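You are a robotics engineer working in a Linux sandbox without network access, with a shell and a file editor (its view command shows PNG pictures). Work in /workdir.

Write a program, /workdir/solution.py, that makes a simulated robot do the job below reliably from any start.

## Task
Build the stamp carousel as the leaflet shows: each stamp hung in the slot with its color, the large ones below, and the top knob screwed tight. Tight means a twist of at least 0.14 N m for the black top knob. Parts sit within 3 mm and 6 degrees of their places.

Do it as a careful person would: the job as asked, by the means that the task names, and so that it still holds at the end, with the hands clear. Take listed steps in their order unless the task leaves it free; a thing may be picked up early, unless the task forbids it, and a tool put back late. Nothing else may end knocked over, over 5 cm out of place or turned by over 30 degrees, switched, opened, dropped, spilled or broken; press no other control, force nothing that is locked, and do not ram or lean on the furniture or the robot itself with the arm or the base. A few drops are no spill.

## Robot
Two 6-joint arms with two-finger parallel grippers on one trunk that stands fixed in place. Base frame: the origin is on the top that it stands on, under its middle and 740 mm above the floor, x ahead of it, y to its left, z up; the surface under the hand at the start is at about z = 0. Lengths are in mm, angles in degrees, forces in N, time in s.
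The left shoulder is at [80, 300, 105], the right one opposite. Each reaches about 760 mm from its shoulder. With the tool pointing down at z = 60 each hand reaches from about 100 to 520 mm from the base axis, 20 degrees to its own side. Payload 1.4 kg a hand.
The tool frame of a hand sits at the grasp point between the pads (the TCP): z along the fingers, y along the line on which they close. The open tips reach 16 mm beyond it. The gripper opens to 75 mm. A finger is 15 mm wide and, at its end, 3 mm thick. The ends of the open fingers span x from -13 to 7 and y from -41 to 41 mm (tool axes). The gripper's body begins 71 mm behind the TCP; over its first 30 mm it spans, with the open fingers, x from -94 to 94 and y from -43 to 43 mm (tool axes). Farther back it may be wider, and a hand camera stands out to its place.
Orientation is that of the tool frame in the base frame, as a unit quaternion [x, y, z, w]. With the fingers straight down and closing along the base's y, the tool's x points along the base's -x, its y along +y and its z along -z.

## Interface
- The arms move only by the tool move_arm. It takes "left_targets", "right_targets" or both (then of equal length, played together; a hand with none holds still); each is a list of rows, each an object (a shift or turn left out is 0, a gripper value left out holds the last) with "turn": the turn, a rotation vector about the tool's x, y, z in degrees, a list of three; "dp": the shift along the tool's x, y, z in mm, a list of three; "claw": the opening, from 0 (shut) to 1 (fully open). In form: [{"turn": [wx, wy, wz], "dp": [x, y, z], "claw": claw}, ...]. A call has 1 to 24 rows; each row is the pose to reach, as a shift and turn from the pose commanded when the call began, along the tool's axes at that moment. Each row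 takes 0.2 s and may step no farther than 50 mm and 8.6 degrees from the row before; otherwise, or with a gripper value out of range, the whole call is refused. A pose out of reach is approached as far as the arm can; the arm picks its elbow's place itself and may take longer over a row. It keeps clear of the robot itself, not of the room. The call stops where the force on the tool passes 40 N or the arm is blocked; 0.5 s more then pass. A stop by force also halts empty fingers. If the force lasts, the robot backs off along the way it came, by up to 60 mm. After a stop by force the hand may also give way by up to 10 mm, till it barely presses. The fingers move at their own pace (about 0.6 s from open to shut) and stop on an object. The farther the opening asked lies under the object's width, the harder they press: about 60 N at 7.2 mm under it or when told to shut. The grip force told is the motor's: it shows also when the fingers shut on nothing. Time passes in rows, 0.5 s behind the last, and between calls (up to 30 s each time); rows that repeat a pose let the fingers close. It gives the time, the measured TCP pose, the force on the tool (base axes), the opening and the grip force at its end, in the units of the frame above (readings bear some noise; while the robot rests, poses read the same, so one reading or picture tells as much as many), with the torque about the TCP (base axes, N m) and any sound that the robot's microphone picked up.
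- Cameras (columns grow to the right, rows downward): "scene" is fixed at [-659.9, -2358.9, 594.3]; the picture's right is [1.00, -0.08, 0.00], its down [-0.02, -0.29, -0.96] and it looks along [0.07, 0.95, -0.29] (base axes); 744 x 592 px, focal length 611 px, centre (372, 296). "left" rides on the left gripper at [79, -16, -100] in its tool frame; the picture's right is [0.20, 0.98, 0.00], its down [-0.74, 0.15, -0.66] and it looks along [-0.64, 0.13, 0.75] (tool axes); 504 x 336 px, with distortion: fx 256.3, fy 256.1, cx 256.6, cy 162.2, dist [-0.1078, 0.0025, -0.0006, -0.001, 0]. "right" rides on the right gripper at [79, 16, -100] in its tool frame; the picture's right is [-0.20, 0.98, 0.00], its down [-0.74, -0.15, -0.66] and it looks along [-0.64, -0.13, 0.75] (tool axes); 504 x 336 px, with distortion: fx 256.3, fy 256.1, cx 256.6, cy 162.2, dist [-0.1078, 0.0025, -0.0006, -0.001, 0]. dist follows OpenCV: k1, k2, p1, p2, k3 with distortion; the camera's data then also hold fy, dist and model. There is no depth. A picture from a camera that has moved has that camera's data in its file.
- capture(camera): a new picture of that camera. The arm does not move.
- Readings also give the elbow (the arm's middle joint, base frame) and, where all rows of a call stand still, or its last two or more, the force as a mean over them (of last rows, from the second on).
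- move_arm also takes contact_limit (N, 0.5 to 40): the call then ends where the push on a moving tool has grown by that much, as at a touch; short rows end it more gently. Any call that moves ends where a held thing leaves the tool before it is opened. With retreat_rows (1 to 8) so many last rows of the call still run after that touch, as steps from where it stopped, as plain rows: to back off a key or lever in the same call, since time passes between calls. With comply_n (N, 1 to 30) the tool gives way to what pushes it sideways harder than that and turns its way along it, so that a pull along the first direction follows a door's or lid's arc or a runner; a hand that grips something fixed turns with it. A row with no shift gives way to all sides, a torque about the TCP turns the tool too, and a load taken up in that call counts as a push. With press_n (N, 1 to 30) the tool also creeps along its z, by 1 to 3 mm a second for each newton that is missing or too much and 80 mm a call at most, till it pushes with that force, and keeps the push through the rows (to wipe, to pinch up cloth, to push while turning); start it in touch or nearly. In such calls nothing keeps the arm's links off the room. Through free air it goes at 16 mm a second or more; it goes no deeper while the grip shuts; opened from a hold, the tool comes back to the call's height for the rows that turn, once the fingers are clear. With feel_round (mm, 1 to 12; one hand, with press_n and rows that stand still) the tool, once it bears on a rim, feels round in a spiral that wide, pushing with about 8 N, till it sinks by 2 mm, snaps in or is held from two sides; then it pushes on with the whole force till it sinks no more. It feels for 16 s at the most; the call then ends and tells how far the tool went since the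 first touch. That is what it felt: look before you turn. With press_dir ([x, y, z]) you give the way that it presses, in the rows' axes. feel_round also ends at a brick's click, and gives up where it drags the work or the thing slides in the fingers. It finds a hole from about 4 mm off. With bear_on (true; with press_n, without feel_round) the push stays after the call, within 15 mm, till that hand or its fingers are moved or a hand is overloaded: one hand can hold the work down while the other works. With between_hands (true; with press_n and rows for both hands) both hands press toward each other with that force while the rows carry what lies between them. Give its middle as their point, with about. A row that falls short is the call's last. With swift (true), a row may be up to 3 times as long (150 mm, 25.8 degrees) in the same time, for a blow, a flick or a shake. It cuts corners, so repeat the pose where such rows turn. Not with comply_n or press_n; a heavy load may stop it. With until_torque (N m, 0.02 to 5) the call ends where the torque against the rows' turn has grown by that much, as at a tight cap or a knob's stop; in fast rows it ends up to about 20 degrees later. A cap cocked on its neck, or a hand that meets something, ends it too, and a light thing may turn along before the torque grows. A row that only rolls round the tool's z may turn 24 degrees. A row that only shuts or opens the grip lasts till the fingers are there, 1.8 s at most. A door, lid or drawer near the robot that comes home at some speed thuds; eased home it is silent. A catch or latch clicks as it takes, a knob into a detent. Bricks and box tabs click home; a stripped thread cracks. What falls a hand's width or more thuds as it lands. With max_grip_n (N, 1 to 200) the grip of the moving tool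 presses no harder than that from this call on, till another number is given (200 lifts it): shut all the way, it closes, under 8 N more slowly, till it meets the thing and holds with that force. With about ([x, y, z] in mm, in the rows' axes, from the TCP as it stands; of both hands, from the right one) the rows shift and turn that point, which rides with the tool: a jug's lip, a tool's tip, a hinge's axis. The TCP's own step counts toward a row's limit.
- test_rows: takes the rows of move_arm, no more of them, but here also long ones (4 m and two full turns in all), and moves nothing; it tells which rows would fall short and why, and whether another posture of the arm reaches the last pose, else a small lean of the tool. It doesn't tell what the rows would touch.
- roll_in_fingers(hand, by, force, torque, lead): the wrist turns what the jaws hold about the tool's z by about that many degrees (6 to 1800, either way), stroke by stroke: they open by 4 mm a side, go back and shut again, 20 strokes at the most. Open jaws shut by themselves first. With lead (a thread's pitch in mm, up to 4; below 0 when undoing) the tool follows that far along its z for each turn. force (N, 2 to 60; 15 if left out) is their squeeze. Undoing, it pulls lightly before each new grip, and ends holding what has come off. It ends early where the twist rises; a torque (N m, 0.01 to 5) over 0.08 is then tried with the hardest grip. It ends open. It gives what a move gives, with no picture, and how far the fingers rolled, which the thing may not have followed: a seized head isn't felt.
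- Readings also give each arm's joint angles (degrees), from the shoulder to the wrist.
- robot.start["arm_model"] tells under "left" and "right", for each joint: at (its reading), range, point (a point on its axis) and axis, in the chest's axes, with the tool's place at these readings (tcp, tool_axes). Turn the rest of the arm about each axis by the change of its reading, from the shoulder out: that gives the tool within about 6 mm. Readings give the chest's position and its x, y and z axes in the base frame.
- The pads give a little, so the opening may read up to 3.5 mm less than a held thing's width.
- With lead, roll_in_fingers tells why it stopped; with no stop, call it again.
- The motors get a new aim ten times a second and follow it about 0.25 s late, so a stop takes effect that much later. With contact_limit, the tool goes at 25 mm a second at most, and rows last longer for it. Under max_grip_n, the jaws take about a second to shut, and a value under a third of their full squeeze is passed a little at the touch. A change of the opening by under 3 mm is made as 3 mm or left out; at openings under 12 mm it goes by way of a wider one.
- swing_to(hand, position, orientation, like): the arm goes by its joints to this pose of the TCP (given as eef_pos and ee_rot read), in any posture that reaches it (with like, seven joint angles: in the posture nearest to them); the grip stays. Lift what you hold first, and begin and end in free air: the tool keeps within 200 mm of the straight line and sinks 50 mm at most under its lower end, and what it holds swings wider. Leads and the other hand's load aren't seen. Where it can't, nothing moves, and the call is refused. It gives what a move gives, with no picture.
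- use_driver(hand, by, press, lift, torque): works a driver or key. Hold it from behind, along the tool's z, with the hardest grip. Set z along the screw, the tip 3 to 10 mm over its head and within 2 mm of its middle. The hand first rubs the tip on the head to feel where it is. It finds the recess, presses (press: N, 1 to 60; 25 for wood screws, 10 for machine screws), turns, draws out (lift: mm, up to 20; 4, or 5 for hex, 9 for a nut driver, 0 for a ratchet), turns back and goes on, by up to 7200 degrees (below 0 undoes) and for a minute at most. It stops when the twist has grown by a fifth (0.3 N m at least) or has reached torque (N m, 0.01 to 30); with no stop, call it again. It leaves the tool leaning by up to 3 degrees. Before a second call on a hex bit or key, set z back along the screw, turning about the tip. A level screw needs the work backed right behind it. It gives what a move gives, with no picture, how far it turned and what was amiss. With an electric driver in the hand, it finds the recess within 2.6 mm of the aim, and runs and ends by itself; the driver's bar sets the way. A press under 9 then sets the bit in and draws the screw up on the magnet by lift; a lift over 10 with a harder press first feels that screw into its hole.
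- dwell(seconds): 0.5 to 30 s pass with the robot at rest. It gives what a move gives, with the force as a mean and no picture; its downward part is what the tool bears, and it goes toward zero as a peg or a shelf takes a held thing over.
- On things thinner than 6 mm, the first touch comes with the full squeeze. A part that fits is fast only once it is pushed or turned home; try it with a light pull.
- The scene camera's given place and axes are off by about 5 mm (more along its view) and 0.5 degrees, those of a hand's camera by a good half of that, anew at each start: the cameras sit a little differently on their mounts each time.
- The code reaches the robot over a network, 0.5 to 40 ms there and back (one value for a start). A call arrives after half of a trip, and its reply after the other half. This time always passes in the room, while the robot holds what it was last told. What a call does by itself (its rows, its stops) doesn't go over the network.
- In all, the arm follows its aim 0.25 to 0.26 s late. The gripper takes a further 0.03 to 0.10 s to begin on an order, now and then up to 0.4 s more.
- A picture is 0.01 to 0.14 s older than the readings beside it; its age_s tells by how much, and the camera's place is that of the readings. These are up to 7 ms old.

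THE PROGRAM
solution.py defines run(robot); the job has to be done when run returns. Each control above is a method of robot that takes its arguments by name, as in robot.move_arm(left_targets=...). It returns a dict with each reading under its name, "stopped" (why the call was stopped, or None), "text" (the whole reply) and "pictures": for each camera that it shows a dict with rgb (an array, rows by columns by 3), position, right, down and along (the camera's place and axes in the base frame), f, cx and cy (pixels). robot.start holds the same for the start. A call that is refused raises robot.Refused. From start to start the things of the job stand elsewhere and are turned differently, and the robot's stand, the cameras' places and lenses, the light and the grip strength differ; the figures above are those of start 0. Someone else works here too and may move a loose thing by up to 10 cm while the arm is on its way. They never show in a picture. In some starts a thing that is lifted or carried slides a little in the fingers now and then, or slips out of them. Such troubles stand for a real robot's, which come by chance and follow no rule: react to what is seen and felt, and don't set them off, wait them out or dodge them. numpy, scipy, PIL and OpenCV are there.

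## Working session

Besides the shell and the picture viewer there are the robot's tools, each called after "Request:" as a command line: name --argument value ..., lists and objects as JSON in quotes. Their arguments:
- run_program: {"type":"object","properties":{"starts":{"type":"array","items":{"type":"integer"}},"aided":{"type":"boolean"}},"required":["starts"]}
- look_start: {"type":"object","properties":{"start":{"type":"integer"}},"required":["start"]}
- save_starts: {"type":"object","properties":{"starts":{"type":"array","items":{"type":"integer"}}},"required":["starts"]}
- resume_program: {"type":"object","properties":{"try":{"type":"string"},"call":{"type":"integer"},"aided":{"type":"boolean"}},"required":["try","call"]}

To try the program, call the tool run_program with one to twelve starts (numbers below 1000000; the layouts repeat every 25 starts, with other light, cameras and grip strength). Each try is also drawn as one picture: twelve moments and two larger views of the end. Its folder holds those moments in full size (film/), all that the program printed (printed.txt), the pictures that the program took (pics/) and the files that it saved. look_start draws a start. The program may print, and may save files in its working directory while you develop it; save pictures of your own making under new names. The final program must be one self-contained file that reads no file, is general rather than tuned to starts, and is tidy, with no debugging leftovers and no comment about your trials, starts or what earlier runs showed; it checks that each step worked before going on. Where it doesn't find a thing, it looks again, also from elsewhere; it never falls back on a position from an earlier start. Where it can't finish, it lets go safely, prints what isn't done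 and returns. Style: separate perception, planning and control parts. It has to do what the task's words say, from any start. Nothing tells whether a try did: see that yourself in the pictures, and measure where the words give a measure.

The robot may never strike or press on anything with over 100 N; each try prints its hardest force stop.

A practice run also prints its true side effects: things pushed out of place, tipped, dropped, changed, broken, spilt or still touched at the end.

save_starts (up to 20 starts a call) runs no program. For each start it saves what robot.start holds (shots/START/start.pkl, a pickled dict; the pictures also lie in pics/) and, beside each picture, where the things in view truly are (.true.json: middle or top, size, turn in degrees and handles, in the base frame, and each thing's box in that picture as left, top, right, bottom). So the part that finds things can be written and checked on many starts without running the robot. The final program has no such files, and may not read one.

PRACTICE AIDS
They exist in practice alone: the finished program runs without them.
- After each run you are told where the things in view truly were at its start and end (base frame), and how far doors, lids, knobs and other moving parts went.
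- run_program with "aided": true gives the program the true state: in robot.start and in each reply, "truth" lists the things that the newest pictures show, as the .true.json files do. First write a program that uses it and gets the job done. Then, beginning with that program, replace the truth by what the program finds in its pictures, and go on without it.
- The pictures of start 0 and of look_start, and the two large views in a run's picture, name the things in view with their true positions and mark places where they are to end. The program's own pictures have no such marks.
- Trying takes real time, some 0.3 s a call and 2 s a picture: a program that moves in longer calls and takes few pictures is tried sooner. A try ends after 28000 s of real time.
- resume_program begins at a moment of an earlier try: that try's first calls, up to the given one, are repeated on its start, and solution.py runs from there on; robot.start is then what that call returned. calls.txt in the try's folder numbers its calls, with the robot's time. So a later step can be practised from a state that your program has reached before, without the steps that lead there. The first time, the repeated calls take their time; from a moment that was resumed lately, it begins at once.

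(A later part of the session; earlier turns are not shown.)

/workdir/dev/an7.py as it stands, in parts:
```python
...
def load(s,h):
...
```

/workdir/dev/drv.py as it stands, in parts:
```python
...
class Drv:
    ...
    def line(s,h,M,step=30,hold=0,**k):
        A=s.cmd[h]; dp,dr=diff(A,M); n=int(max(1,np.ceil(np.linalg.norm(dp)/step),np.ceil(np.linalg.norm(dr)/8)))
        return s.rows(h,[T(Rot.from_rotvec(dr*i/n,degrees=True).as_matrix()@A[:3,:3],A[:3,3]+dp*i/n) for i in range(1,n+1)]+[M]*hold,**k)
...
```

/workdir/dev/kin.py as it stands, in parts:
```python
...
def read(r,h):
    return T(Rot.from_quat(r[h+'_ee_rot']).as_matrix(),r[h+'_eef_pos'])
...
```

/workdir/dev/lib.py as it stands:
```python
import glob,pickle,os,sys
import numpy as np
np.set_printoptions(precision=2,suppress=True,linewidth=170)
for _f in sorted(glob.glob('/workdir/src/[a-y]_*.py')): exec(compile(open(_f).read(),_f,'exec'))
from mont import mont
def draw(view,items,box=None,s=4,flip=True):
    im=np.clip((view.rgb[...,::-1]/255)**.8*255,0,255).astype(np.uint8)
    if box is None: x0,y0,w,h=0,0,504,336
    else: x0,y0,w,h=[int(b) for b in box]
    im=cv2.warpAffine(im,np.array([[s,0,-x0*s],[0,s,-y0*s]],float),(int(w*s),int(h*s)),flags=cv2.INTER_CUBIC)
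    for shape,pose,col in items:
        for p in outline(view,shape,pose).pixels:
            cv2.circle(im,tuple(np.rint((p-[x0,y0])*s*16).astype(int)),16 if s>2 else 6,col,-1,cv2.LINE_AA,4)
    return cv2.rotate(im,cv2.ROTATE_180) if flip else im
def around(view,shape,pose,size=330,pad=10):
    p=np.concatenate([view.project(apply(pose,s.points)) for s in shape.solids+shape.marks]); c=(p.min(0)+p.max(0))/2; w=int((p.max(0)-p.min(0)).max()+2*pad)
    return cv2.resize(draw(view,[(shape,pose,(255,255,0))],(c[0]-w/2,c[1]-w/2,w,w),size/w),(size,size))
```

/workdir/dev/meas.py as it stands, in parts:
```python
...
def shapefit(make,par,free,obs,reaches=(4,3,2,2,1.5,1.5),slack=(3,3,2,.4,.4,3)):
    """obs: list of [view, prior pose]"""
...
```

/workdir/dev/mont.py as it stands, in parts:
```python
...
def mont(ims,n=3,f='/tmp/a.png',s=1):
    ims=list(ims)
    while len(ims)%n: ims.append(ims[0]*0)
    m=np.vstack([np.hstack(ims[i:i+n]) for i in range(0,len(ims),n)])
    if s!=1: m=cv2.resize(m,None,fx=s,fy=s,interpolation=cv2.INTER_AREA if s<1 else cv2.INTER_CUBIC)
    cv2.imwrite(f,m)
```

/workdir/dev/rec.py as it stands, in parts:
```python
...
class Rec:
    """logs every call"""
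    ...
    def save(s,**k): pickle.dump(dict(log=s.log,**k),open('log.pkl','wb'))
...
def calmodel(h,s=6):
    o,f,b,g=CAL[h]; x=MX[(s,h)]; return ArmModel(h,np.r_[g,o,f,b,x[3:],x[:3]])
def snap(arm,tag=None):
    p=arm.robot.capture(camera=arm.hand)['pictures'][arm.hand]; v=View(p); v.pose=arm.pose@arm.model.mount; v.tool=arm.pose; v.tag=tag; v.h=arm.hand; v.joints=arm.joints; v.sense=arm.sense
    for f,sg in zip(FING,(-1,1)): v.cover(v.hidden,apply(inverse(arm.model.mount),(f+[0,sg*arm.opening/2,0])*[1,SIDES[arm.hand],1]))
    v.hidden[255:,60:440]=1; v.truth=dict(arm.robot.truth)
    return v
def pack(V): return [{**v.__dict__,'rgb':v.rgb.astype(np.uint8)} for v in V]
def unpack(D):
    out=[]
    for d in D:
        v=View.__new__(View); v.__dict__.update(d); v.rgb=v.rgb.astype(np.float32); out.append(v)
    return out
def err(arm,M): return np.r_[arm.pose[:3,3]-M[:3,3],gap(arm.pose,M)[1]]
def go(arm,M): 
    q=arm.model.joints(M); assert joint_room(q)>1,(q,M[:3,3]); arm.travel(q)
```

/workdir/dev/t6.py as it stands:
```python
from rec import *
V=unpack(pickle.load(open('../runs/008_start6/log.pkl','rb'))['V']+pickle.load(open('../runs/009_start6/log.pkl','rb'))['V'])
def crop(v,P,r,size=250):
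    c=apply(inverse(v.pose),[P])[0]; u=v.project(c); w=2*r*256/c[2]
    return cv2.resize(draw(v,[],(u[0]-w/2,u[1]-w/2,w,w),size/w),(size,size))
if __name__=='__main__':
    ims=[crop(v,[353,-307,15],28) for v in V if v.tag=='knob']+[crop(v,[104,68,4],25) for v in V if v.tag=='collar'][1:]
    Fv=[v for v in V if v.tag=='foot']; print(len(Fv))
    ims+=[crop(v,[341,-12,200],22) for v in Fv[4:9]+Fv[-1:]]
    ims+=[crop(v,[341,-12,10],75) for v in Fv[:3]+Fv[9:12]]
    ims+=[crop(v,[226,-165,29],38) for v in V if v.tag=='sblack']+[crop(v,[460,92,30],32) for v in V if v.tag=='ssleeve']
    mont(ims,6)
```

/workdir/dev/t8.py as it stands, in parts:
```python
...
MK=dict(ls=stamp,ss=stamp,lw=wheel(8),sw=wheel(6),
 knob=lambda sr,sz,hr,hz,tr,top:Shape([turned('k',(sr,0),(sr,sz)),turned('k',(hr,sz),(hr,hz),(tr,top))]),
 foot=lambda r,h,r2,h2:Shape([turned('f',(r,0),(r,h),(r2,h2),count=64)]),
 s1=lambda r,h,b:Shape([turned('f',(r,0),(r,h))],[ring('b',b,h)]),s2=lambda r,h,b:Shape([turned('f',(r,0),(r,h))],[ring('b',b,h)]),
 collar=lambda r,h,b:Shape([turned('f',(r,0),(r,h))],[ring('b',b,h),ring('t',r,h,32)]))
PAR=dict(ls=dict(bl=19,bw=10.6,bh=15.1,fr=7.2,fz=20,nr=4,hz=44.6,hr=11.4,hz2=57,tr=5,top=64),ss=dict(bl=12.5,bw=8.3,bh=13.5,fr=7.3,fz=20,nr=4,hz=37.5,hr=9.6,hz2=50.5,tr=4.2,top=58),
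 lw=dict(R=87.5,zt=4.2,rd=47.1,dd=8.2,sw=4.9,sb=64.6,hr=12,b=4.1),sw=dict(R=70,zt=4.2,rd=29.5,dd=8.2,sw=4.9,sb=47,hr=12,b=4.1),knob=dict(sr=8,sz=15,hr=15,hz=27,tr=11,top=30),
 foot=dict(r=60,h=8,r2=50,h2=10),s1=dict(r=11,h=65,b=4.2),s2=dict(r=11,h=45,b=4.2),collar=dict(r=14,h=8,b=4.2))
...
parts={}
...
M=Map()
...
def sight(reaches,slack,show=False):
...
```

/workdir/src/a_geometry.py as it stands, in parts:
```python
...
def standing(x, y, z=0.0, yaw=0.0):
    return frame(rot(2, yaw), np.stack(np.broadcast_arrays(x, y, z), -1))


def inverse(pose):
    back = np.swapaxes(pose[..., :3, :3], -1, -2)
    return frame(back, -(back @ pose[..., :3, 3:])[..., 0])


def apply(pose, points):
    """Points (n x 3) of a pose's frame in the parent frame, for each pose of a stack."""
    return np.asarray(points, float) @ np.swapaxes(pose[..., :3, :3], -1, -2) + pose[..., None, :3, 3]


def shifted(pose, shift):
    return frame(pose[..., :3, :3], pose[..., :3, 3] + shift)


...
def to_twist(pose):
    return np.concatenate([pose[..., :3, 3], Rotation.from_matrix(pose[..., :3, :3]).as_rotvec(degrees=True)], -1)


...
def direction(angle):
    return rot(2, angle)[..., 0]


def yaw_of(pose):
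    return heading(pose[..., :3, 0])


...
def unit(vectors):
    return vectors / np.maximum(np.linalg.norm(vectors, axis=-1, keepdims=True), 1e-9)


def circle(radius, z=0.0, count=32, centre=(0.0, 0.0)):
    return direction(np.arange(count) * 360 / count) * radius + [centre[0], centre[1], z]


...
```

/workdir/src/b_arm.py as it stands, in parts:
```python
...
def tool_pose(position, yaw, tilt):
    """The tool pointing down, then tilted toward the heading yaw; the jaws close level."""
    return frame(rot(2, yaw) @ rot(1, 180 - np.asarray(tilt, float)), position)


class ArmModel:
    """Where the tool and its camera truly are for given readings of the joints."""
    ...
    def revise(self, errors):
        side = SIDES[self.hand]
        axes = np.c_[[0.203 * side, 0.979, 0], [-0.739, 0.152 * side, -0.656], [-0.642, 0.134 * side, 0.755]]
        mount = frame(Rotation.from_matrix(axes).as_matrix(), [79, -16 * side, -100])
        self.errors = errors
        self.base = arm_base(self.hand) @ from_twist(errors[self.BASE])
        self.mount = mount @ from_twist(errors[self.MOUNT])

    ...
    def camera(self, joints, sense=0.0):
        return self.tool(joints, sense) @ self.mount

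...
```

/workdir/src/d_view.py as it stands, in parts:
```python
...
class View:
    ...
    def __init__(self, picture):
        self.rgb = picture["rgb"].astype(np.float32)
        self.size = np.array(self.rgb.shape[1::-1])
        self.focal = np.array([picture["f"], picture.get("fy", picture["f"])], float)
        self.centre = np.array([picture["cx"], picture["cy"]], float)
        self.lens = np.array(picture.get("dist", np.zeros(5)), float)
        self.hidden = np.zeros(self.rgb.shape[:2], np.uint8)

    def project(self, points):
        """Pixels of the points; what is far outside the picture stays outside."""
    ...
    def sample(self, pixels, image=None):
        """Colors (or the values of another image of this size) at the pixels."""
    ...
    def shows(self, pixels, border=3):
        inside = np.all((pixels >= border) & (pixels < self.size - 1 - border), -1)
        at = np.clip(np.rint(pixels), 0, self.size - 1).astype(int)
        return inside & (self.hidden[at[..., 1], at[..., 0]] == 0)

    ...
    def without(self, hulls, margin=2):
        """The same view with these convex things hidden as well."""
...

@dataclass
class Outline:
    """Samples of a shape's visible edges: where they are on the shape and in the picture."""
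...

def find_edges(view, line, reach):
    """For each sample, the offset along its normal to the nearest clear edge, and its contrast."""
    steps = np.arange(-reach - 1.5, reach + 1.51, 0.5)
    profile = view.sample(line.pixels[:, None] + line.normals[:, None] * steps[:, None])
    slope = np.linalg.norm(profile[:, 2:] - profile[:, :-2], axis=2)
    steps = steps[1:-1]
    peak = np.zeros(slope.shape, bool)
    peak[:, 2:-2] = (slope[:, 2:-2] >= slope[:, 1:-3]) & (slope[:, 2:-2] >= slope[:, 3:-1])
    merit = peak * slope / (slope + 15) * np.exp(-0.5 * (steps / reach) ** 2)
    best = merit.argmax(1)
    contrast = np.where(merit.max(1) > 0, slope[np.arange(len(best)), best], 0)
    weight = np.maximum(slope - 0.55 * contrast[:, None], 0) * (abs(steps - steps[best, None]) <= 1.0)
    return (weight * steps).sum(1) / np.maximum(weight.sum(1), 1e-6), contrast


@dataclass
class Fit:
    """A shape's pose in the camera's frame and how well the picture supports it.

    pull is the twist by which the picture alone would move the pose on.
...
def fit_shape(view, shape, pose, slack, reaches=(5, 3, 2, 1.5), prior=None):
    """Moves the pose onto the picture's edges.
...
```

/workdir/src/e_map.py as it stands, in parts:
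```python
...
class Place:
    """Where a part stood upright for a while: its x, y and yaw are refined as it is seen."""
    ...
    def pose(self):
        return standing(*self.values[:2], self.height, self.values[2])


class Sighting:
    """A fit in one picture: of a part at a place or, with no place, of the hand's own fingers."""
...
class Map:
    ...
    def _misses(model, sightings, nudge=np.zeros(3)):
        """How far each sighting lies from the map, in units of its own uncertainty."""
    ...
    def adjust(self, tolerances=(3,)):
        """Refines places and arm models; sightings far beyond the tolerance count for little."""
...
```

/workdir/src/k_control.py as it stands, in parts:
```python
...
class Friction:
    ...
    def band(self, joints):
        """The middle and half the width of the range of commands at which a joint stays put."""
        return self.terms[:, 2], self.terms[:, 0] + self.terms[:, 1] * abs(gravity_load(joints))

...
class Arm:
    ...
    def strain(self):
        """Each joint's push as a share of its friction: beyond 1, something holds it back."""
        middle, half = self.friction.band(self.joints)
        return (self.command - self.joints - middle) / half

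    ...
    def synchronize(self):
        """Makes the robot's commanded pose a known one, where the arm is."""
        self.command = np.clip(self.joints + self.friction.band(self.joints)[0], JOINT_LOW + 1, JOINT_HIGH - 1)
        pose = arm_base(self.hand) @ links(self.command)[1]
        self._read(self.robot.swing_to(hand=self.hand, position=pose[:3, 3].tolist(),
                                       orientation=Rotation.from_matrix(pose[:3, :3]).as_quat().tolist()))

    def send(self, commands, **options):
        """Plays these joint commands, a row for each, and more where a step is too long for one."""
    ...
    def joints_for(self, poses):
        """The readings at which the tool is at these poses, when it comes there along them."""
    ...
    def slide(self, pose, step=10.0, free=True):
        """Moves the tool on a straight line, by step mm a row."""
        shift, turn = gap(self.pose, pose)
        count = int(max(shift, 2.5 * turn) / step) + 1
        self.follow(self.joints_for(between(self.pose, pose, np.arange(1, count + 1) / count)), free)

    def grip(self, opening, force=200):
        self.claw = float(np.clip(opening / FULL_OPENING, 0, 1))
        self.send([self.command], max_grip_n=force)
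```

```bash
cd /workdir/dev; cat > t9.py <<'E'
from t8 import *
E,PV=pickle.load(open('cal6.pkl','rb'))
for h in SIDES: M.models[h].revise(E[h])
for k,(_,p) in parts.items(): p.values=PV[k]
FREE=dict(ss=['bl','bw','bh','fr','fz','nr','hz','hr','hz2','tr','top'],ls=['bl','bw','bh','fr','fz','nr','hz','hr','hz2','tr','top'],sw=['R','rd','dd','sw','sb','hr','b','zt'],knob=['sr','sz','hr','hz','tr','top'],foot=['r','h'],s1=['r','b','h'],s2=['r','b','h'],collar=['r','h','b'])
obs=sight((4,3,2,1.5),(2,2,2,.5,.5,2)); ims=[]
for lin in (0,1):
    if lin:
        for k in obs:
            for v,_ in obs[k]: v.rgb=(v.rgb/255)**2.2*500
    for k in FREE:
        o=sorted(obs[k],key=lambda x:np.linalg.norm(x[1][:3,3]))[:12]
        print(k,lin,end=' '); sys.stdout=open('/tmp/o.txt','w'); par,poses=meas.shapefit(MK[k],PAR[k],FREE[k],o,reaches=(3,2,2,1.5,1.5,1.5),slack=(.4,.4,.3,.15,.15,1)); sys.stdout.close(); sys.stdout=sys.__stdout__; print(open('/tmp/o.txt').readline(),end='')
        if not lin and k in('knob','foot','collar'): ims+=[around(v,MK[k](**par),p,250) for (v,_),p in zip(o,poses)][:4]
mont(ims,6)
E
python t9.py
```

```text
ss 0 bl=12.01(0.04) bw=7.92(0.05) bh=15.30(0.10) fr=7.32(0.04) fz=20.95(0.49) nr=4.12(0.05) hz=38.62(0.11) hr=9.43(0.03) hz2=51.31(0.18) tr=5.89(0.20) top=57.00(0.15)
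ls 0 bl=18.55(0.05) bw=9.92(0.05) bh=15.29(0.10) fr=7.19(0.05) fz=20.52(0.61) nr=4.02(0.05) hz=44.59(0.12) hr=11.39(0.03) hz2=57.66(0.16) tr=7.23(0.23) top=63.22(0.15)
sw 0 R=70.16(0.05) rd=29.50(0.03) dd=8.26(0.02) sw=4.91(0.03) sb=47.11(0.05) hr=11.97(0.05) b=4.13(0.05) zt=4.10(0.05)
knob 0 sr=8.62(0.05) sz=15.06(0.11) hr=14.73(0.04) hz=26.40(0.11) tr=9.95(0.50) top=29.37(0.24)
foot 0 r=59.98(0.06) h=8.35(0.13)
s1 0 r=10.82(0.02) b=4.09(0.05) h=65.23(0.07)
s2 0 r=10.83(0.03) b=4.03(0.06) h=45.22(0.09)
collar 0 r=14.02(0.04) h=7.56(0.13) b=4.22(0.07)
ss 1 bl=11.94(0.05) bw=7.80(0.05) bh=15.30(0.10) fr=7.52(0.04) fz=21.38(0.45) nr=4.26(0.05) hz=38.57(0.11) hr=9.48(0.03) hz2=51.33(0.17) tr=6.14(0.16) top=56.87(0.15)
ls 1 bl=18.50(0.05) bw=9.94(0.05) bh=15.45(0.10) fr=7.45(0.04) fz=20.85(0.61) nr=4.21(0.05) hz=44.67(0.12) hr=11.49(0.03) hz2=57.66(0.15) tr=7.53(0.23) top=63.05(0.16)
sw 1 R=69.84(0.05) rd=29.48(0.03) dd=8.60(0.02) sw=5.27(0.03) sb=46.73(0.05) hr=11.85(0.05) b=4.51(0.05) zt=4.09(0.05)
knob 1 sr=9.11(0.06) sz=15.03(0.13) hr=14.99(0.04) hz=26.29(0.13) tr=11.37(0.38) top=29.21(0.22)
foot 1 r=60.23(0.06) h=8.56(0.13)
s1 1 r=11.01(0.02) b=4.62(0.06) h=65.38(0.07)
s2 1 r=11.11(0.03) b=4.58(0.06) h=45.28(0.09)
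collar 1 r=13.96(0.05) h=8.09(0.14) b=4.56(0.07)
```

View /tmp/a.png

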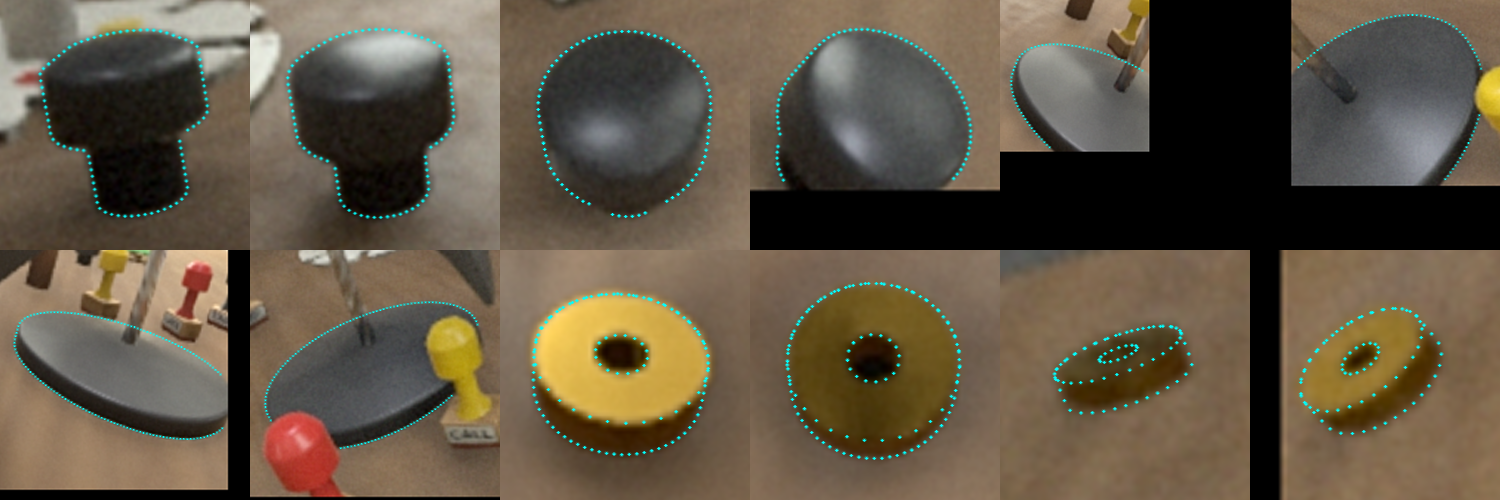

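```bash
cd /workdir; cat > src/c_parts.py <<'E'


# ======================================================================================
# The kit. A part's frame is on its axis, in its underside, with z up.
# ======================================================================================

@dataclass
class Solid:
    """A convex piece of a part. One without paint only hides what is behind it."""
    points: np.ndarray
    paint: str

    def may_hide(self, other, eye):
        """Pieces are stacked along z, so the one on the eye's side of their border is in front."""
        low, high = self.points[:, 2].min(), self.points[:, 2].max()
        if low >= other.points[:, 2].max() - 0.01:
            return eye[2] > low
        return high <= other.points[:, 2].min() + 0.01 and eye[2] < high


@dataclass
class Mark:
    """An edge on a face: its points, the way out of its paint and the way the face looks."""
    points: np.ndarray
    outward: np.ndarray
    facing: np.ndarray
    paint: str


@dataclass
class Shape:
    solids: list
    marks: list = field(default_factory=list)


def turned(paint, *rings, count=32):
    """A convex solid of revolution through the (radius, z) rings."""
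    return Solid(np.concatenate([circle(radius, z, count) for radius, z in rings]), paint)


def ring(paint, radius, z, count=16, centre=(0.0, 0.0)):
    return Mark(circle(radius, z, count, centre), circle(1, 0, count), np.tile(UP, (count, 1)), paint)


BORE, NECK, BLOCK_TOP, PLATE_TOP, HUB_RADIUS, HUB_TOP = 4.5, 4.2, 15.3, 4.0, 12.0, 30.0
SLOT_HALF_WIDTH, SLOT_DEPTH, DOT_RADIUS, DOT_INSET = 5.25, 23.25, 8.5, 40.5
FOOT_RADIUS, FOOT_TOP, POST_RADIUS, POST_TOP = 60.0, 10.0, 4.0, 208.0


def stamp_shape(half_length, half_width, head_radius, head_bottom):
    top = head_bottom + 18.5
    return Shape([Solid(box((-half_length, half_length), (-half_width, half_width), (0, BLOCK_TOP)), "wood"),
                  turned("handle", (7.5, BLOCK_TOP), (NECK, 21)),
                  turned("handle", (NECK, 21), (NECK, head_bottom)),
                  turned("handle", (head_radius, head_bottom), (head_radius, top - 5.6),
                         (0.78 * head_radius, top - 1.7), (0.65 * head_radius, top))])


def wheel_shape(radius, slots):
    marks = [ring("bore", BORE, HUB_TOP), ring("plate", HUB_RADIUS, HUB_TOP, 24)]
    rim = direction(np.linspace(9, 360 / slots - 9, 12))
    flank = np.linspace(radius - SLOT_DEPTH + 5, radius - 7, 5)
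    edges = np.concatenate([rim * radius, box(flank, [-SLOT_HALF_WIDTH], [0]), box(flank, [SLOT_HALF_WIDTH], [0]),
                            box([radius - SLOT_DEPTH], (-1.5, 0, 1.5), [0])]) + PLATE_TOP * UP
    outward = np.concatenate([rim, [[0, 1, 0]] * 5, [[0, -1, 0]] * 5, [[1, 0, 0]] * 3])
    for turn in rot(2, np.arange(slots) * 360 / slots):
        marks.append(ring("dot", DOT_RADIUS, PLATE_TOP, 16, turn[:2, 0] * (radius - DOT_INSET)))
        marks.append(Mark(edges @ turn.T, outward @ turn.T, np.tile(UP, (len(edges), 1)), "plate"))
    return Shape([turned("", (HUB_RADIUS, PLATE_TOP), (HUB_RADIUS, HUB_TOP - 0.1))], marks)


def tube_shape(paint, radius, height):
    return Shape([turned(paint, (radius, 0), (radius, height))], [ring("bore", BORE, height)])


SHAPES = {"large stamp": stamp_shape(18.5, 10, 11.5, 44.6), "small stamp": stamp_shape(12, 7.9, 9.5, 38.6),
          "large wheel": wheel_shape(87.5, 8), "small wheel": wheel_shape(70, 6),
          "long sleeve": tube_shape("walnut", 11, 65), "short sleeve": tube_shape("walnut", 11, 45),
          "collar": tube_shape("brass", 14, 8),
          "knob": Shape([turned("black", (9, 0), (9, 15)), turned("black", (15, 15), (15, 26.3), (11.4, 29.3))]),
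          "foot": Shape([turned("iron", (FOOT_RADIUS, 0), (FOOT_RADIUS, 8.4), (54, FOOT_TOP), count=64)])}
E
python - <<'E'
p='/workdir/src/d_view.py'; s=open(p).read()
s=s.replace('''        self.size = np.array(self.rgb.shape[1::-1])
''','''        self.light = (self.rgb / 255) ** 2.2
        self.size = np.array(self.rgb.shape[1::-1])
''')
old=s[s.index("def find_edges("):s.index("@dataclass\nclass Fit")]
new='''def find_edges(view, line, reach):
    """For each sample, the offset along its normal to the nearest clear edge, and its contrast."""
    steps = np.arange(-reach - 2, reach + 2.01, 0.5)
    light = view.sample(line.pixels[:, None] + line.normals[:, None] * steps[:, None], view.light)
    shade = 255 * light ** (1 / 2.2)
    slope = np.linalg.norm(shade[:, 2:] - shade[:, :-2], axis=2)
    steps = steps[1:-1]
    peak = np.zeros(slope.shape, bool)
    peak[:, 3:-3] = (slope[:, 3:-3] >= slope[:, 2:-4]) & (slope[:, 3:-3] >= slope[:, 4:-2])
    merit = peak * slope / (slope + 15) * np.exp(-0.5 * (steps / reach) ** 2)
    best, each = merit.argmax(1), np.arange(len(merit))
    contrast = np.where(merit.max(1) > 0, slope[each, best], 0)
    rise = light[:, 2:] - light[:, :-2]
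    rise = np.sum(rise * unit(rise[each, best])[:, None], 2) * (abs(steps - steps[best, None]) <= 1.5)
    weight = np.maximum(rise - 0.55 * rise.max(1, keepdims=True), 0)
    return (weight * steps).sum(1) / np.maximum(weight.sum(1), 1e-9), contrast


'''
s=s.replace(old,new); open(p,'w').write(s)
p='/workdir/dev/rec.py'; s=open(p).read()
s=s.replace("v.rgb=v.rgb.astype(np.float32); out","v.rgb=v.rgb.astype(np.float32); v.light=(v.rgb/255)**2.2; v.hand=v.h; out").replace("'rgb':v.rgb.astype(np.uint8)}","'rgb':v.rgb.astype(np.uint8),'light':None}").replace("v.h=arm.hand;","v.h=v.hand=arm.hand; v.opening=arm.opening;")
open(p,'w').write(s)
E
cd dev; cat > t10.py <<'E'
from t6 import *
T={}
for v in V: T.update(v.truth)
E,PV=pickle.load(open('cal6.pkl','rb'))
def kind(k): return {'large stamp wheel':'large wheel','small stamp wheel':'small wheel','long wooden sleeve':'long sleeve','short wooden sleeve':'short sleeve'}.get(k,k.split()[0]+' stamp' if 'stamp' in k else k)
parts={k:Place(standing(*p[:2],0,p[2])) for k,p in PV.items()}
M=Map()
for h in SIDES: M.models[h].revise(E[h])
for it in range(2):
    M.sightings=[]
    for h in SIDES:
        v=[v for v in V if v.h==h][0]; M.sightings.append(Sighting(v,Fit(inverse(calmodel(h).mount),np.diag([30,30,30,300,300,300.]),np.zeros(6),1,1),None))
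    for v in V:
        C=M.models[v.h].camera(v.joints,v.sense)
        for k,pl in parts.items():
            P=inverse(C)@pl.pose
            if not 60<P[2,3]<330 or not v.shows(v.project(apply(P,[[0,0,10]])))[0]: continue
            others=[apply(inverse(C)@p2.pose,s.points) for k2,p2 in parts.items() if k2!=k and 'wheel' not in k2 and k2!='foot' and np.linalg.norm((inverse(C)@p2.pose)[:3,3])<np.linalg.norm(P[:3,3]) for s in SHAPES[kind(k2)].solids]
            f=fit_shape(v.without(others),SHAPES[kind(k)],P,(2,2,2,.5,.5,2),(4,3,2,1.5))
            if f.support>.6 and f.samples>30: M.sightings.append(Sighting(v,f,pl))
    M.adjust((10,3,3))
for h in SIDES:
    print(M.models[h].errors.reshape(5,6)); m=M._misses(M.models[h],[s for s in M.sightings if s.hand==h]); print(np.percentile(np.linalg.norm(m,axis=1),[25,50,75,90]))
seen=[k for k in parts if k in T and sum(s.place is parts[k] for s in M.sightings)>2]
a=np.array([complex(*T[k]['centre'][:2]) for k in seen]); b=np.array([complex(*parts[k].values[:2]) for k in seen])
r=np.sum((b-b.mean())*np.conj(a-a.mean())); print('scale',abs(r)/np.sum(abs(a-a.mean())**2)); r/=abs(r); t=b.mean()-r*a.mean(); print(np.angle(r,True),t,abs(r*a+t-b)); print([round(parts[k].values[2]-T[k]['yaw']-np.angle(r,True),1) for k in seen])
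G=standing(t.real,t.imag,0,np.angle(r,True))
pickle.dump(({h:M.models[h].errors for h in SIDES},{k:p.values for k,p in parts.items()},G),open('cal6b.pkl','wb')); print({k:parts[k].values for k in('foot','knob','collar')})
E
python t10.py
```

```text
[[-8.08  0.98  2.62  0.25 -0.3  -0.  ]
 [-0.66 -0.03 -0.47 -4.    1.56 -0.42]
 [ 0.    0.03  0.02  0.5   0.74  0.  ]
 [-0.18 -0.03  0.03 -0.08 -0.25 -0.08]
 [ 0.07  2.8  -2.05 -0.2   0.2   0.23]]
[0.8  1.14 1.48 2.14]
[[ 8.08 -0.98 -5.18  0.15 -2.03 -0.  ]
 [-0.83  1.73 -0.83  2.91  1.66  2.27]
 [ 0.    0.02  0.03  0.34  1.19  0.  ]
 [-0.23 -0.06  0.01 -0.16 -0.11 -0.12]
 [-0.41  0.24 -4.44 -0.16  0.22  0.12]]
[0.9  1.26 1.76 2.26]
scale 1.0002420718677876
-1.351140399706748 (2.7159028596743724+0.5230027015186565j) [0.23 0.18 0.12 0.46 0.13 0.43 0.74 0.42 0.2  0.23 0.48]
[np.float64(-4.5), np.float64(0.6), np.float64(0.0), np.float64(0.0), np.float64(-3.3), np.float64(0.5), np.float64(-0.2), np.float64(-0.6), np.float64(0.2), np.float64(1.6), np.float64(-0.2)]
{'foot': array([337.2 , -17.42,  -4.31]), 'knob': array([ 336.96, -310.88,  -12.75]), 'collar': array([101.24,  70.57,   1.7 ])}
```

```bash
cd /workdir; cat >> dev/rec.py <<'E'
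def setup6(robot,state=None):
    R=Rec(robot); A={h:Arm(R,h) for h in SIDES}
    E,PV,G=pickle.load(open('/workdir/dev/cal6b.pkl','rb')); R.G=G; R.A=A
    for h,a in A.items():
        a.model=ArmModel(h,E[h])
        if state is None: a.synchronize()
        else: a.command,a.claw,a.friction=pickle.load(open(state,'rb'))[h]
    return R,A
def check(R,name):
    pickle.dump({h:(a.command,a.claw,a.friction.__dict__) for h,a in R.A.items()},open(name+'.pkl','wb')); print('checkpoint',name,len(R.log))
def where(R,name):
    t=R.truth[name]; return np.r_[apply(R.G,[t['centre']])[0],t['yaw']+yaw_of(R.G),t.get('tilt',0)]
E
sed -i "s/else: a.command,a.claw,a.friction=/else: a.command,a.claw,a.friction.__dict__=/" dev/rec.py
cat > solution.py <<'E'
import sys
sys.path.insert(0,'/workdir/dev')
from rec import *
def run(robot):
    R,A=setup6(robot); V=[]; F=np.array([337.2,-17.4])
    try:
        a=A['right']; n='long wooden sleeve'; c=where(R,n)[:2]
        go(a,tool_pose([380,-260,150],10,35)); a.grip(45)
        G=tool_pose(np.r_[c,50],24,45); go(a,shifted(G,[0,0,60])); a.slide(G); a.slide(G); V.append(snap(a,'pre')); print(err(a,G))
        a.grip(0,25); print(a.opening,where(R,n)); inh=inverse(a.pose)@standing(*c,0,24)
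        a.slide(shifted(G,[0,0,60])); V.append(snap(a,'held')); 
        def held(): return a.pose@inh
        def tool(p,yaw=45): return standing(*p,yaw)@inverse(inh)
        f=fit_shape(V[-1],SHAPES['long sleeve'],inverse(a.model.mount)@inh,(3,1,3,1,3,1)); print(f.support,to_twist(inverse(inh)@a.model.mount@f.pose)); inh=a.model.mount@f.pose
        go(a,tool([330,-110,225])); go(a,tool([*F,225])); V.append(snap(a,'over'))
        print(held()[:3,3],where(R,n))
        check(R,'over')
        for off in [(0,0),(1.5,0),(0,1.5),(3,0),(0,3),(-3,0),(0,-3),(0,4.5),(4.5,0),(0,0)]:
            p=F+(rot(2,45)@[*off,0])[:2]; o=[]
            a.slide(tool([*p,216]),4); a.slide(tool([*p,211]),2)
            st=(rot(2,-45)@(held()[:3,3]-[*F,208])).round(1)
            qs=a.joints_for(np.array([tool([*p,z]) for z in np.arange(209,194,-2.)]))
            mid,half=a.friction.band(qs); sg=np.sign(qs[-1]-qs[0]); cm=qs+mid+half*sg
            for k in (slice(0,3),slice(3,5),slice(5,8)):
                a.send(cm[k]); o.append((rot(2,-45)@(held()[:3,3]-[*F,208])).round(1))
            print(off,st,*o,a.strain.round(1))
            if off==(0,3): V.append(snap(a,'down'))
        for z in (170,140,110,80,65):
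            a.slide(tool([*F,z]),8,False); print(z,held()[:3,3]-[*F,z],a.strain.round(1),where(R,n))
        V.append(snap(a,'low')); check(R,'low')
        for z in (58,52,46,40):
            a.slide(tool([*F,z]),3,False); print(z,held()[:3,3]-[*F,z],a.strain.round(1),where(R,n))
        a.grip(40); print(where(R,n)); a.slide(shifted(a.pose,-60*direction(45))); V.append(snap(a,'done')); print(where(R,n)); R.capture(camera='scene')
        go(a,tool_pose([330,-280,170],10,20))
        a=A['left']; n='large stamp wheel'; c=where(R,n)[:2]; wy=where(R,n)[3]
        G=tool_pose(np.r_[c,24],-6,45); a.grip(50); go(a,shifted(G,[0,0,80])); a.slide(G); a.slide(G); V.append(snap(a,'pre')); print(err(a,G))
        a.grip(0,40); print(a.opening,where(R,n)); inh=inverse(a.pose)@standing(*c,0,-6)
        a.slide(shifted(G,[0,0,120])); V.append(snap(a,'held')); print(held()[:3,3],where(R,n))
        f=fit_shape(V[-1],SHAPES['large wheel'],inverse(a.model.mount)@inh@standing(0,0,0,wy+6),(3,2,3,2,3,3),(8,5,3,2,1.5)); new=a.model.mount@f.pose@standing(0,0,0,-wy-6); print(f.support,to_twist(inverse(inh)@new)); inh=new
        go(a,tool([400,200,235],-20));go(a,tool([*F,225],-48)); V.append(snap(a,'over'));  print(held()[:3,3],where(R,n))
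        check(R,'wheel')
    finally: R.save(V=pack(V))
E
python -c "import solution"
```

```text
(no output)
```

Request:
run_program --starts '[6]' --aided true

```text
start 6: the program crashed; ended at 92 s after 76 calls; force stops 0; side effects: sc base is still touched; picture: runs/010_start6/film.png
truly, at the start (base frame, mm): long wooden sleeve middle [389.0, -147.0, 33.0], turned -24.0 degrees; large stamp wheel middle [454.0, 260.0, 15.0], turned -80.0 degrees; large red stamp middle [286.0, 144.0, 32.0], turned 24.0 degrees; large blue stamp middle [277.0, 347.0, 32.0], turned 88.0 degrees; large purple stamp middle [188.0, 199.0, 32.0], turned 134.0 degrees; large green stamp middle [417.0, 412.0, 32.0], turned 13.0 degrees; large pink stamp middle [180.0, 258.0, 32.0], turned 84.0 degrees; large orange stamp middle [215.0, 81.0, 32.0], turned -63.0 degrees; short wooden sleeve middle [460.0, 92.0, 23.0], turned 71.0 degrees; small stamp wheel middle [454.0, -294.0, 15.0], turned -5.0 degrees; small black stamp middle [226.0, -165.0, 29.0], turned 141.0 degrees; small orange stamp middle [486.0, -47.0, 29.0], turned -144.0 degrees; small green stamp middle [140.0, -298.0, 29.0], turned -172.0 degrees; small red stamp middle [279.0, -108.0, 29.0], turned 112.0 degrees; small blue stamp middle [159.0, -49.0, 29.0], turned -54.0 degrees; small yellow stamp middle [340.0, -104.0, 29.0], turned -54.0 degrees
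truly, at the end (base frame, mm): long wooden sleeve middle [336.0, -9.0, 51.0], turned -30.0 degrees; large stamp wheel middle [454.0, 260.0, 15.0], turned -80.0 degrees; large red stamp middle [286.0, 144.0, 32.0], turned 24.0 degrees; large blue stamp middle [277.0, 347.0, 32.0], turned 88.0 degrees; large yellow stamp middle [214.0, 419.0, 32.0], turned -128.0 degrees; large purple stamp middle [188.0, 199.0, 32.0], turned 134.0 degrees; large green stamp middle [417.0, 412.0, 32.0], turned 13.0 degrees; large pink stamp middle [180.0, 258.0, 32.0], turned 84.0 degrees; large teal stamp middle [152.0, 417.0, 32.0], turned -136.0 degrees; large orange stamp middle [215.0, 81.0, 32.0], turned -63.0 degrees; short wooden sleeve middle [460.0, 92.0, 23.0], turned 71.0 degrees; small stamp wheel middle [454.0, -294.0, 15.0], turned -5.0 degrees; small black stamp middle [226.0, -165.0, 29.0], turned 141.0 degrees; small orange stamp middle [486.0, -47.0, 29.0], turned -144.0 degrees; small green stamp middle [140.0, -298.0, 29.0], turned -172.0 degrees; small red stamp middle [279.0, -108.0, 29.0], turned 112.0 degrees
1.5 -0.6  0. ] [ 1.5 -0.4 -0.1] [ 4.1 -0.2 -0.4] [ 0.6 -0.4  1.8 -0.9  0.8 -0.7]
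(0, 1.5) [0.1 0.1 2.6] [ 1.3  0.4 -0.6] [ 2.3  0.7 -5. ] [  1.8  -0.4 -11.2] [ 0.1 -1.   1.1 -0.8 -0.5  1.1]
(3, 0) [3.8 1.1 2.5] [ 3.7  0.4 -1.9] [ 3.6  0.2 -6.8] [  3.3   0.3 -13.5] [ 0.4 -0.9  0.8 -0.8  0.6  0.6]
(0, 3) [0.1 2.8 2.5] [ 1.2  2.1 -0.1] [2.5 3.1 0.1] [3.8 3.5 0.3] [ 0.6  0.1  1.1 -0.2  0.8  0.6]
(-3, 0) [-3.  -1.6  3.3] [-1.5 -1.8 -0.1] [-0.8 -1.8 -0.1] [ 1.  -1.4 -0.2] [-0.1 -0.1  1.3 -0.4 -0.7  0.9]
(0, -3) [-0.6 -2.7  2.8] [ 0.6 -2.9 -0.1] [ 2.  -3.2 -0.3] [ 2.6 -3.2 -0.2] [ 0.8 -0.2  1.6 -0.7  1.   0.9]
(0, 4.5) [-0.3  4.4  3.5] [0.8 4.9 2.8] [2.1 4.6 2.7] [4.9 5.  2.8] [ 0.6 -0.1  1.6 -0.3  0.8  0.6]
(4.5, 0) [4.7 0.  4.2] [ 3.6  0.7 -3.3] [ 4.4  0.5 -6.5] [  4.1   0.4 -13.2] [ 0.5 -1.1  1.2 -1.2  0.7  0.7]
(0, 0) [-0.6 -0.6  3.4] [ 0.3 -0.8  2.8] [ 2.7 -0.9 -0.7] [ 2.5 -1.1 -8.2] [-0.3 -0.8  1.3 -0.8  0.8  0.5]
170 [1.06 1.41 7.04] [ 1.1 -0.5  1.2 -0.7 -0.6 -0.9] [337.36 -18.37 206.   -22.35   2.  ]
140 [1.86 2.15 4.96] [ 0.7 -0.6  1.  -0.6  0.9  0.6] [337.39 -17.37 174.   -22.35   1.  ]
110 [1.76 2.05 1.91] [-0.2  1.   1.  -0.6 -0.3 -0.8] [337.39 -17.37 142.   -22.35   1.  ]
80 [1.82 2.11 1.67] [ 0.9  0.9  1.2 -0.7  1.1  0.7] [337.39 -17.37 111.   -22.35   1.  ]
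65 [2.58 2.51 5.34] [ 1.   1.1  1.5 -0.9  1.2 -1. ] [337.39 -17.37 100.   -22.35   1.  ]
checkpoint low 71
58 [ 3.03  3.74 11.88] [ 0.8  1.6  1.8 -1.2  1.1  0.8] [338.41 -16.4  100.   -22.35   0.  ]
52 [ 3.41  4.22 16.26] [-0.3  2.2  1.8 -1.2 -0.5 -0.8] [338.41 -16.4   99.   -22.35   0.  ]
46 [ 4.23  5.06 20.97] [ 0.8  2.7  2.  -1.3  1.2  1. ] [338.41 -16.4   98.   -22.35   0.  ]
40 [ 5.86  6.32 24.61] [-0.3  3.1  1.9 -0.9  1.2 -0.7] [339.43 -15.42  96.   -22.35   1.  ]
Traceback (most recent call last):
  File "solution.py", line 33, in run
    a.grip(40); print(where(R,n)); a.slide(shifted(a.pose,-60*direction(45))); V.append(snap(a,'done')); print(where(R,n)); R.capture(camera='scene')
    ~~~~~~^^^^
  File "/workdir/src/k_control.py", line 145, in grip
    self.send([self.command], max_grip_n=force)
    ~~~~~~~~~^^^^^^^^^^^^^^^^^^^^^^^^^^^^^^^^^^
  File "/workdir/src/k_control.py", line 105, in send
    raise Stopped(reply["stopped"] or "out of reach")
lib.Stopped: out of reach
```

```bash
cd /workdir; head -12 runs/010_start6/printed.txt; cd dev; cat > t11.py <<'E'
from rec import *
L=pickle.load(open('../runs/010_start6/log.pkl','rb')); print(L['log'][-1]['r']['text'][:1200])
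V=unpack(L['V']); mont([draw(v,[],s=1) for v in V],3)
E
python t11.py
```

```text
[1.78 0.04 0.58 0.41]
21.1 [ 388.14 -155.61   33.    -25.35    0.  ]
0.8666666666666667 [ 1.04  0.39  0.59 -0.89 -0.1  -0.03]
[337.95 -18.82 224.82] [337.34 -19.37 257.   -26.35   2.  ]
checkpoint over 14
(0, 0) [-0.1 -1.   1.4] [ 0.7 -0.2 -3.3] [ 0.1 -0.3 -7.5] [  0.2  -0.2 -13.3] [-0.6 -0.9  0.9 -0.9  0.7  0.6]
(1.5, 0) [ 1.1 -0.7  1.8] [ 1.5 -0.6  0. ] [ 1.5 -0.4 -0.1] [ 4.1 -0.2 -0.4] [ 0.6 -0.4  1.8 -0.9  0.8 -0.7]
(0, 1.5) [0.1 0.1 2.6] [ 1.3  0.4 -0.6] [ 2.3  0.7 -5. ] [  1.8  -0.4 -11.2] [ 0.1 -1.   1.1 -0.8 -0.5  1.1]
(3, 0) [3.8 1.1 2.5] [ 3.7  0.4 -1.9] [ 3.6  0.2 -6.8] [  3.3   0.3 -13.5] [ 0.4 -0.9  0.8 -0.8  0.6  0.6]
(0, 3) [0.1 2.8 2.5] [ 1.2  2.1 -0.1] [2.5 3.1 0.1] [3.8 3.5 0.3] [ 0.6  0.1  1.1 -0.2  0.8  0.6]
(-3, 0) [-3.  -1.6  3.3] [-1.5 -1.8 -0.1] [-0.8 -1.8 -0.1] [ 1.  -1.4 -0.2] [-0.1 -0.1  1.3 -0.4 -0.7  0.9]
(0, -3) [-0.6 -2.7  2.8] [ 0.6 -2.9 -0.1] [ 2.  -3.2 -0.3] [ 2.6 -3.2 -0.2] [ 0.8 -0.2  1.6 -0.7  1.   0.9]
clock: 91.7
left_eef_pos: [397.0, 291.5, 120.5]
left_ee_rot: [-0.002, 1.0, -0.011, -0.002]
left_wrist_force: [-0.9, 1.2, 0.5]
left_mean force: [0.04, 0.13, -0.35]
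left_wrist_torque: [-0.05, -0.02, 0.0]
left_width: 74.9
left_finger_force: 0.1
left_joint angles: [0.7, 24.7, 0.0, 75.6, 80.0, 88.8, 0.9]
left_elbow: [190.0, 298.1, 344.9]
right_eef_pos: [338.6, -0.7, 130.0]
right_ee_rot: [-0.368, 0.817, 0.188, 0.401]
right_wrist_force: [-0.4, -2.5, 1.6]
right_mean force: [-0.54, -1.97, 0.81]
right_wrist_torque: [0.31, -0.19, 0.03]
right_width: 39.6
right_finger_force: 0.0
right_joint angles: [46.1, -4.4, 0.0, 121.3, 10.6, 87.4, -1.1]
right_elbow: [60.1, -300.1, 367.8]
right hand out of reach, approached as far as the arm can: row 1 (row 1: the arm can't take that pose from this posture; short by 0.0 mm and 5.0 degrees)
right joints allow a turn about the tool's z of: [120.0, -120.0]
chest position: [-0.1, 0.1, 105.1]
chest axes: [[1.0, 0.0, 0.0], [0.0, 1.0, 0.0], [0.0, 0.0, 1.0]]
head pan, tilt: [9.7, 59.4]
```

View /tmp/a.png

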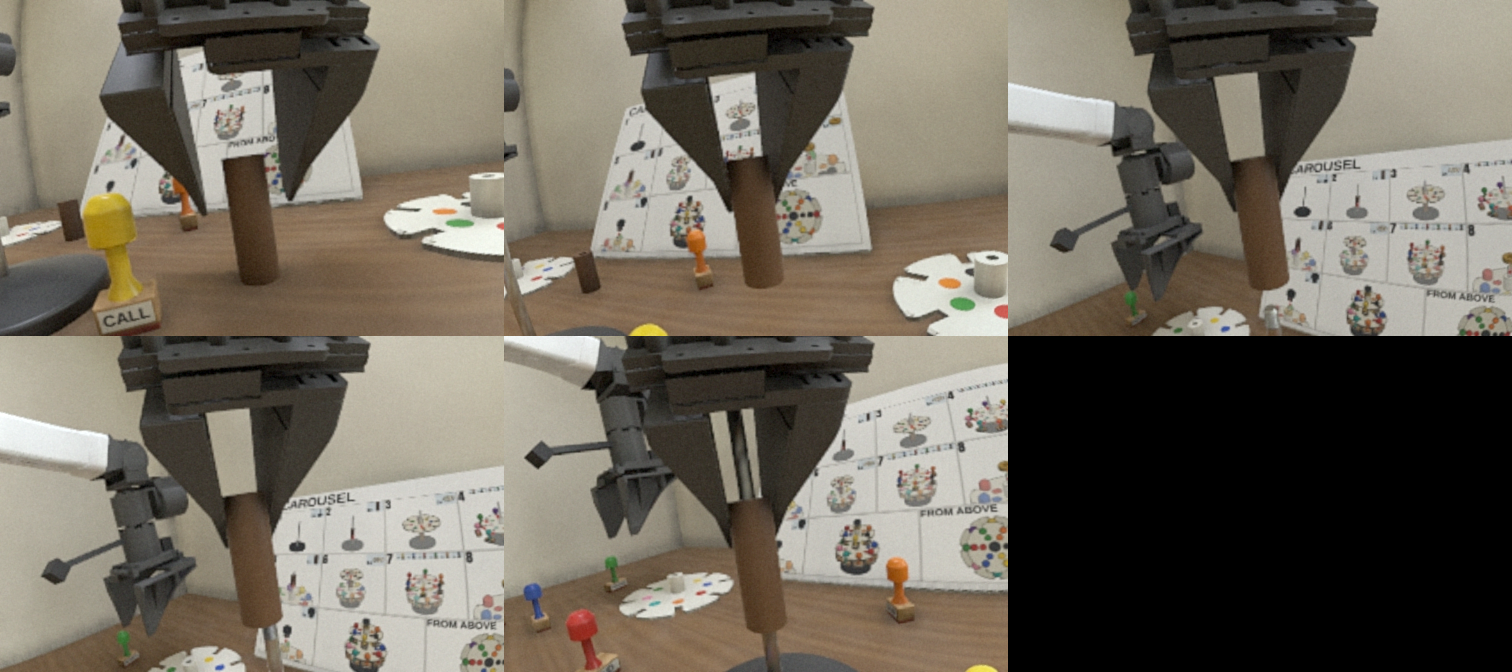

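```bash
cd /workdir/dev; cat > t11.py <<'E'
from rec import *
L=pickle.load(open('../runs/010_start6/log.pkl','rb'))['log']
base=set(L[3]['r'])
for l in L[-8:]:
    r=l['r']
    if 'right_eef_pos' in r: print(l['name'],len(l['args']['right_targets']),np.round(l['args']['right_targets'][-1]['dp'],1),np.round(l['args']['right_targets'][-1]['turn'],1),r['clock'],r['right_eef_pos'],r['right_joint angles'],r['right_wrist_force'],r['right_wrist_torque'],{k:r[k] for k in r if k not in base})
print(L[-1]['args'])
ks=set()
for l in L: ks|=set(l['r'])
print(ks-base)
E
python t11.py; tail -5 ../runs/010_start6/calls.txt | cut -c1-300
```

```text
move_arm 4 [23.2  2.4 19.5] [1.3 0.1 1.2] 80.6 [334.8, -0.6, 143.4] [46.5, -3.4, 0.0, 114.9, 19.6, 87.4, -0.8] [1.2, -0.4, 3.7] [-0.1, 0.06, 0.1] {}
move_arm 3 [11.4 -1.5  9.5] [-0.  -0.  -1.7] 81.7 [335.2, -0.4, 132.2] [46.4, -3.1, 0.0, 117.4, 16.4, 87.3, -1.1] [-0.9, -0.8, 7.7] [0.11, -0.03, -0.05] {}
move_arm 5 [5.2 1.5 4.4] [ 0.  -0.   1.8] 83.3 [335.0, 0.4, 131.9] [46.5, -3.4, 0.0, 118.3, 15.2, 87.4, -0.9] [-1.7, -2.0, 9.8] [-0.1, 0.05, 0.09] {}
move_arm 7 [ 4.6 -1.9  3.7] [-1.3 -0.  -1.2] 85.3 [336.3, -0.9, 130.4] [46.2, -3.8, 0.0, 119.4, 13.8, 87.0, -1.2] [-4.5, -2.7, 11.6] [-0.14, 0.02, -0.09] {}
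move_arm 8 [4.7 1.9 4. ] [1.3 0.1 1.2] 87.4 [335.1, 0.9, 129.2] [46.5, -4.0, 0.0, 120.3, 12.5, 87.3, -1.0] [-4.2, -5.7, 12.0] [-0.07, 0.01, 0.1] {}
move_arm 10 [ 4.6 -7.3  3.6] [ 0.6 -0.  -1.2] 90.0 [337.8, -0.1, 127.0] [46.2, -4.1, 0.0, 121.5, 10.5, 87.3, -1.2] [-5.2, -4.3, 12.2] [-0.06, 0.11, -0.02] {}
move_arm 1 [0. 0. 0.] [0. 0. 0.] 91.7 [338.6, -0.7, 130.0] [46.1, -4.4, 0.0, 121.3, 10.6, 87.4, -1.1] [-0.4, -2.5, 1.6] [0.31, -0.19, 0.03] {'right hand out of reach, approached as far as the arm can': "row 1 (row 1: the arm can't take that pose from this posture; short by 0.0 mm and 5.0 degrees)"}
{'right_targets': [{'dp': [0.0, 0.0, 0.0], 'turn': [0.0, 0.0, 0.0], 'claw': 0.5333333333333333}], 'max_grip_n': 200}
{'taken', 'right hand out of reach, approached as far as the arm can'}
72 83.3 s move_arm
73 85.3 s move_arm
74 87.4 s move_arm
75 90.0 s move_arm
76 91.7 s move_arm
```

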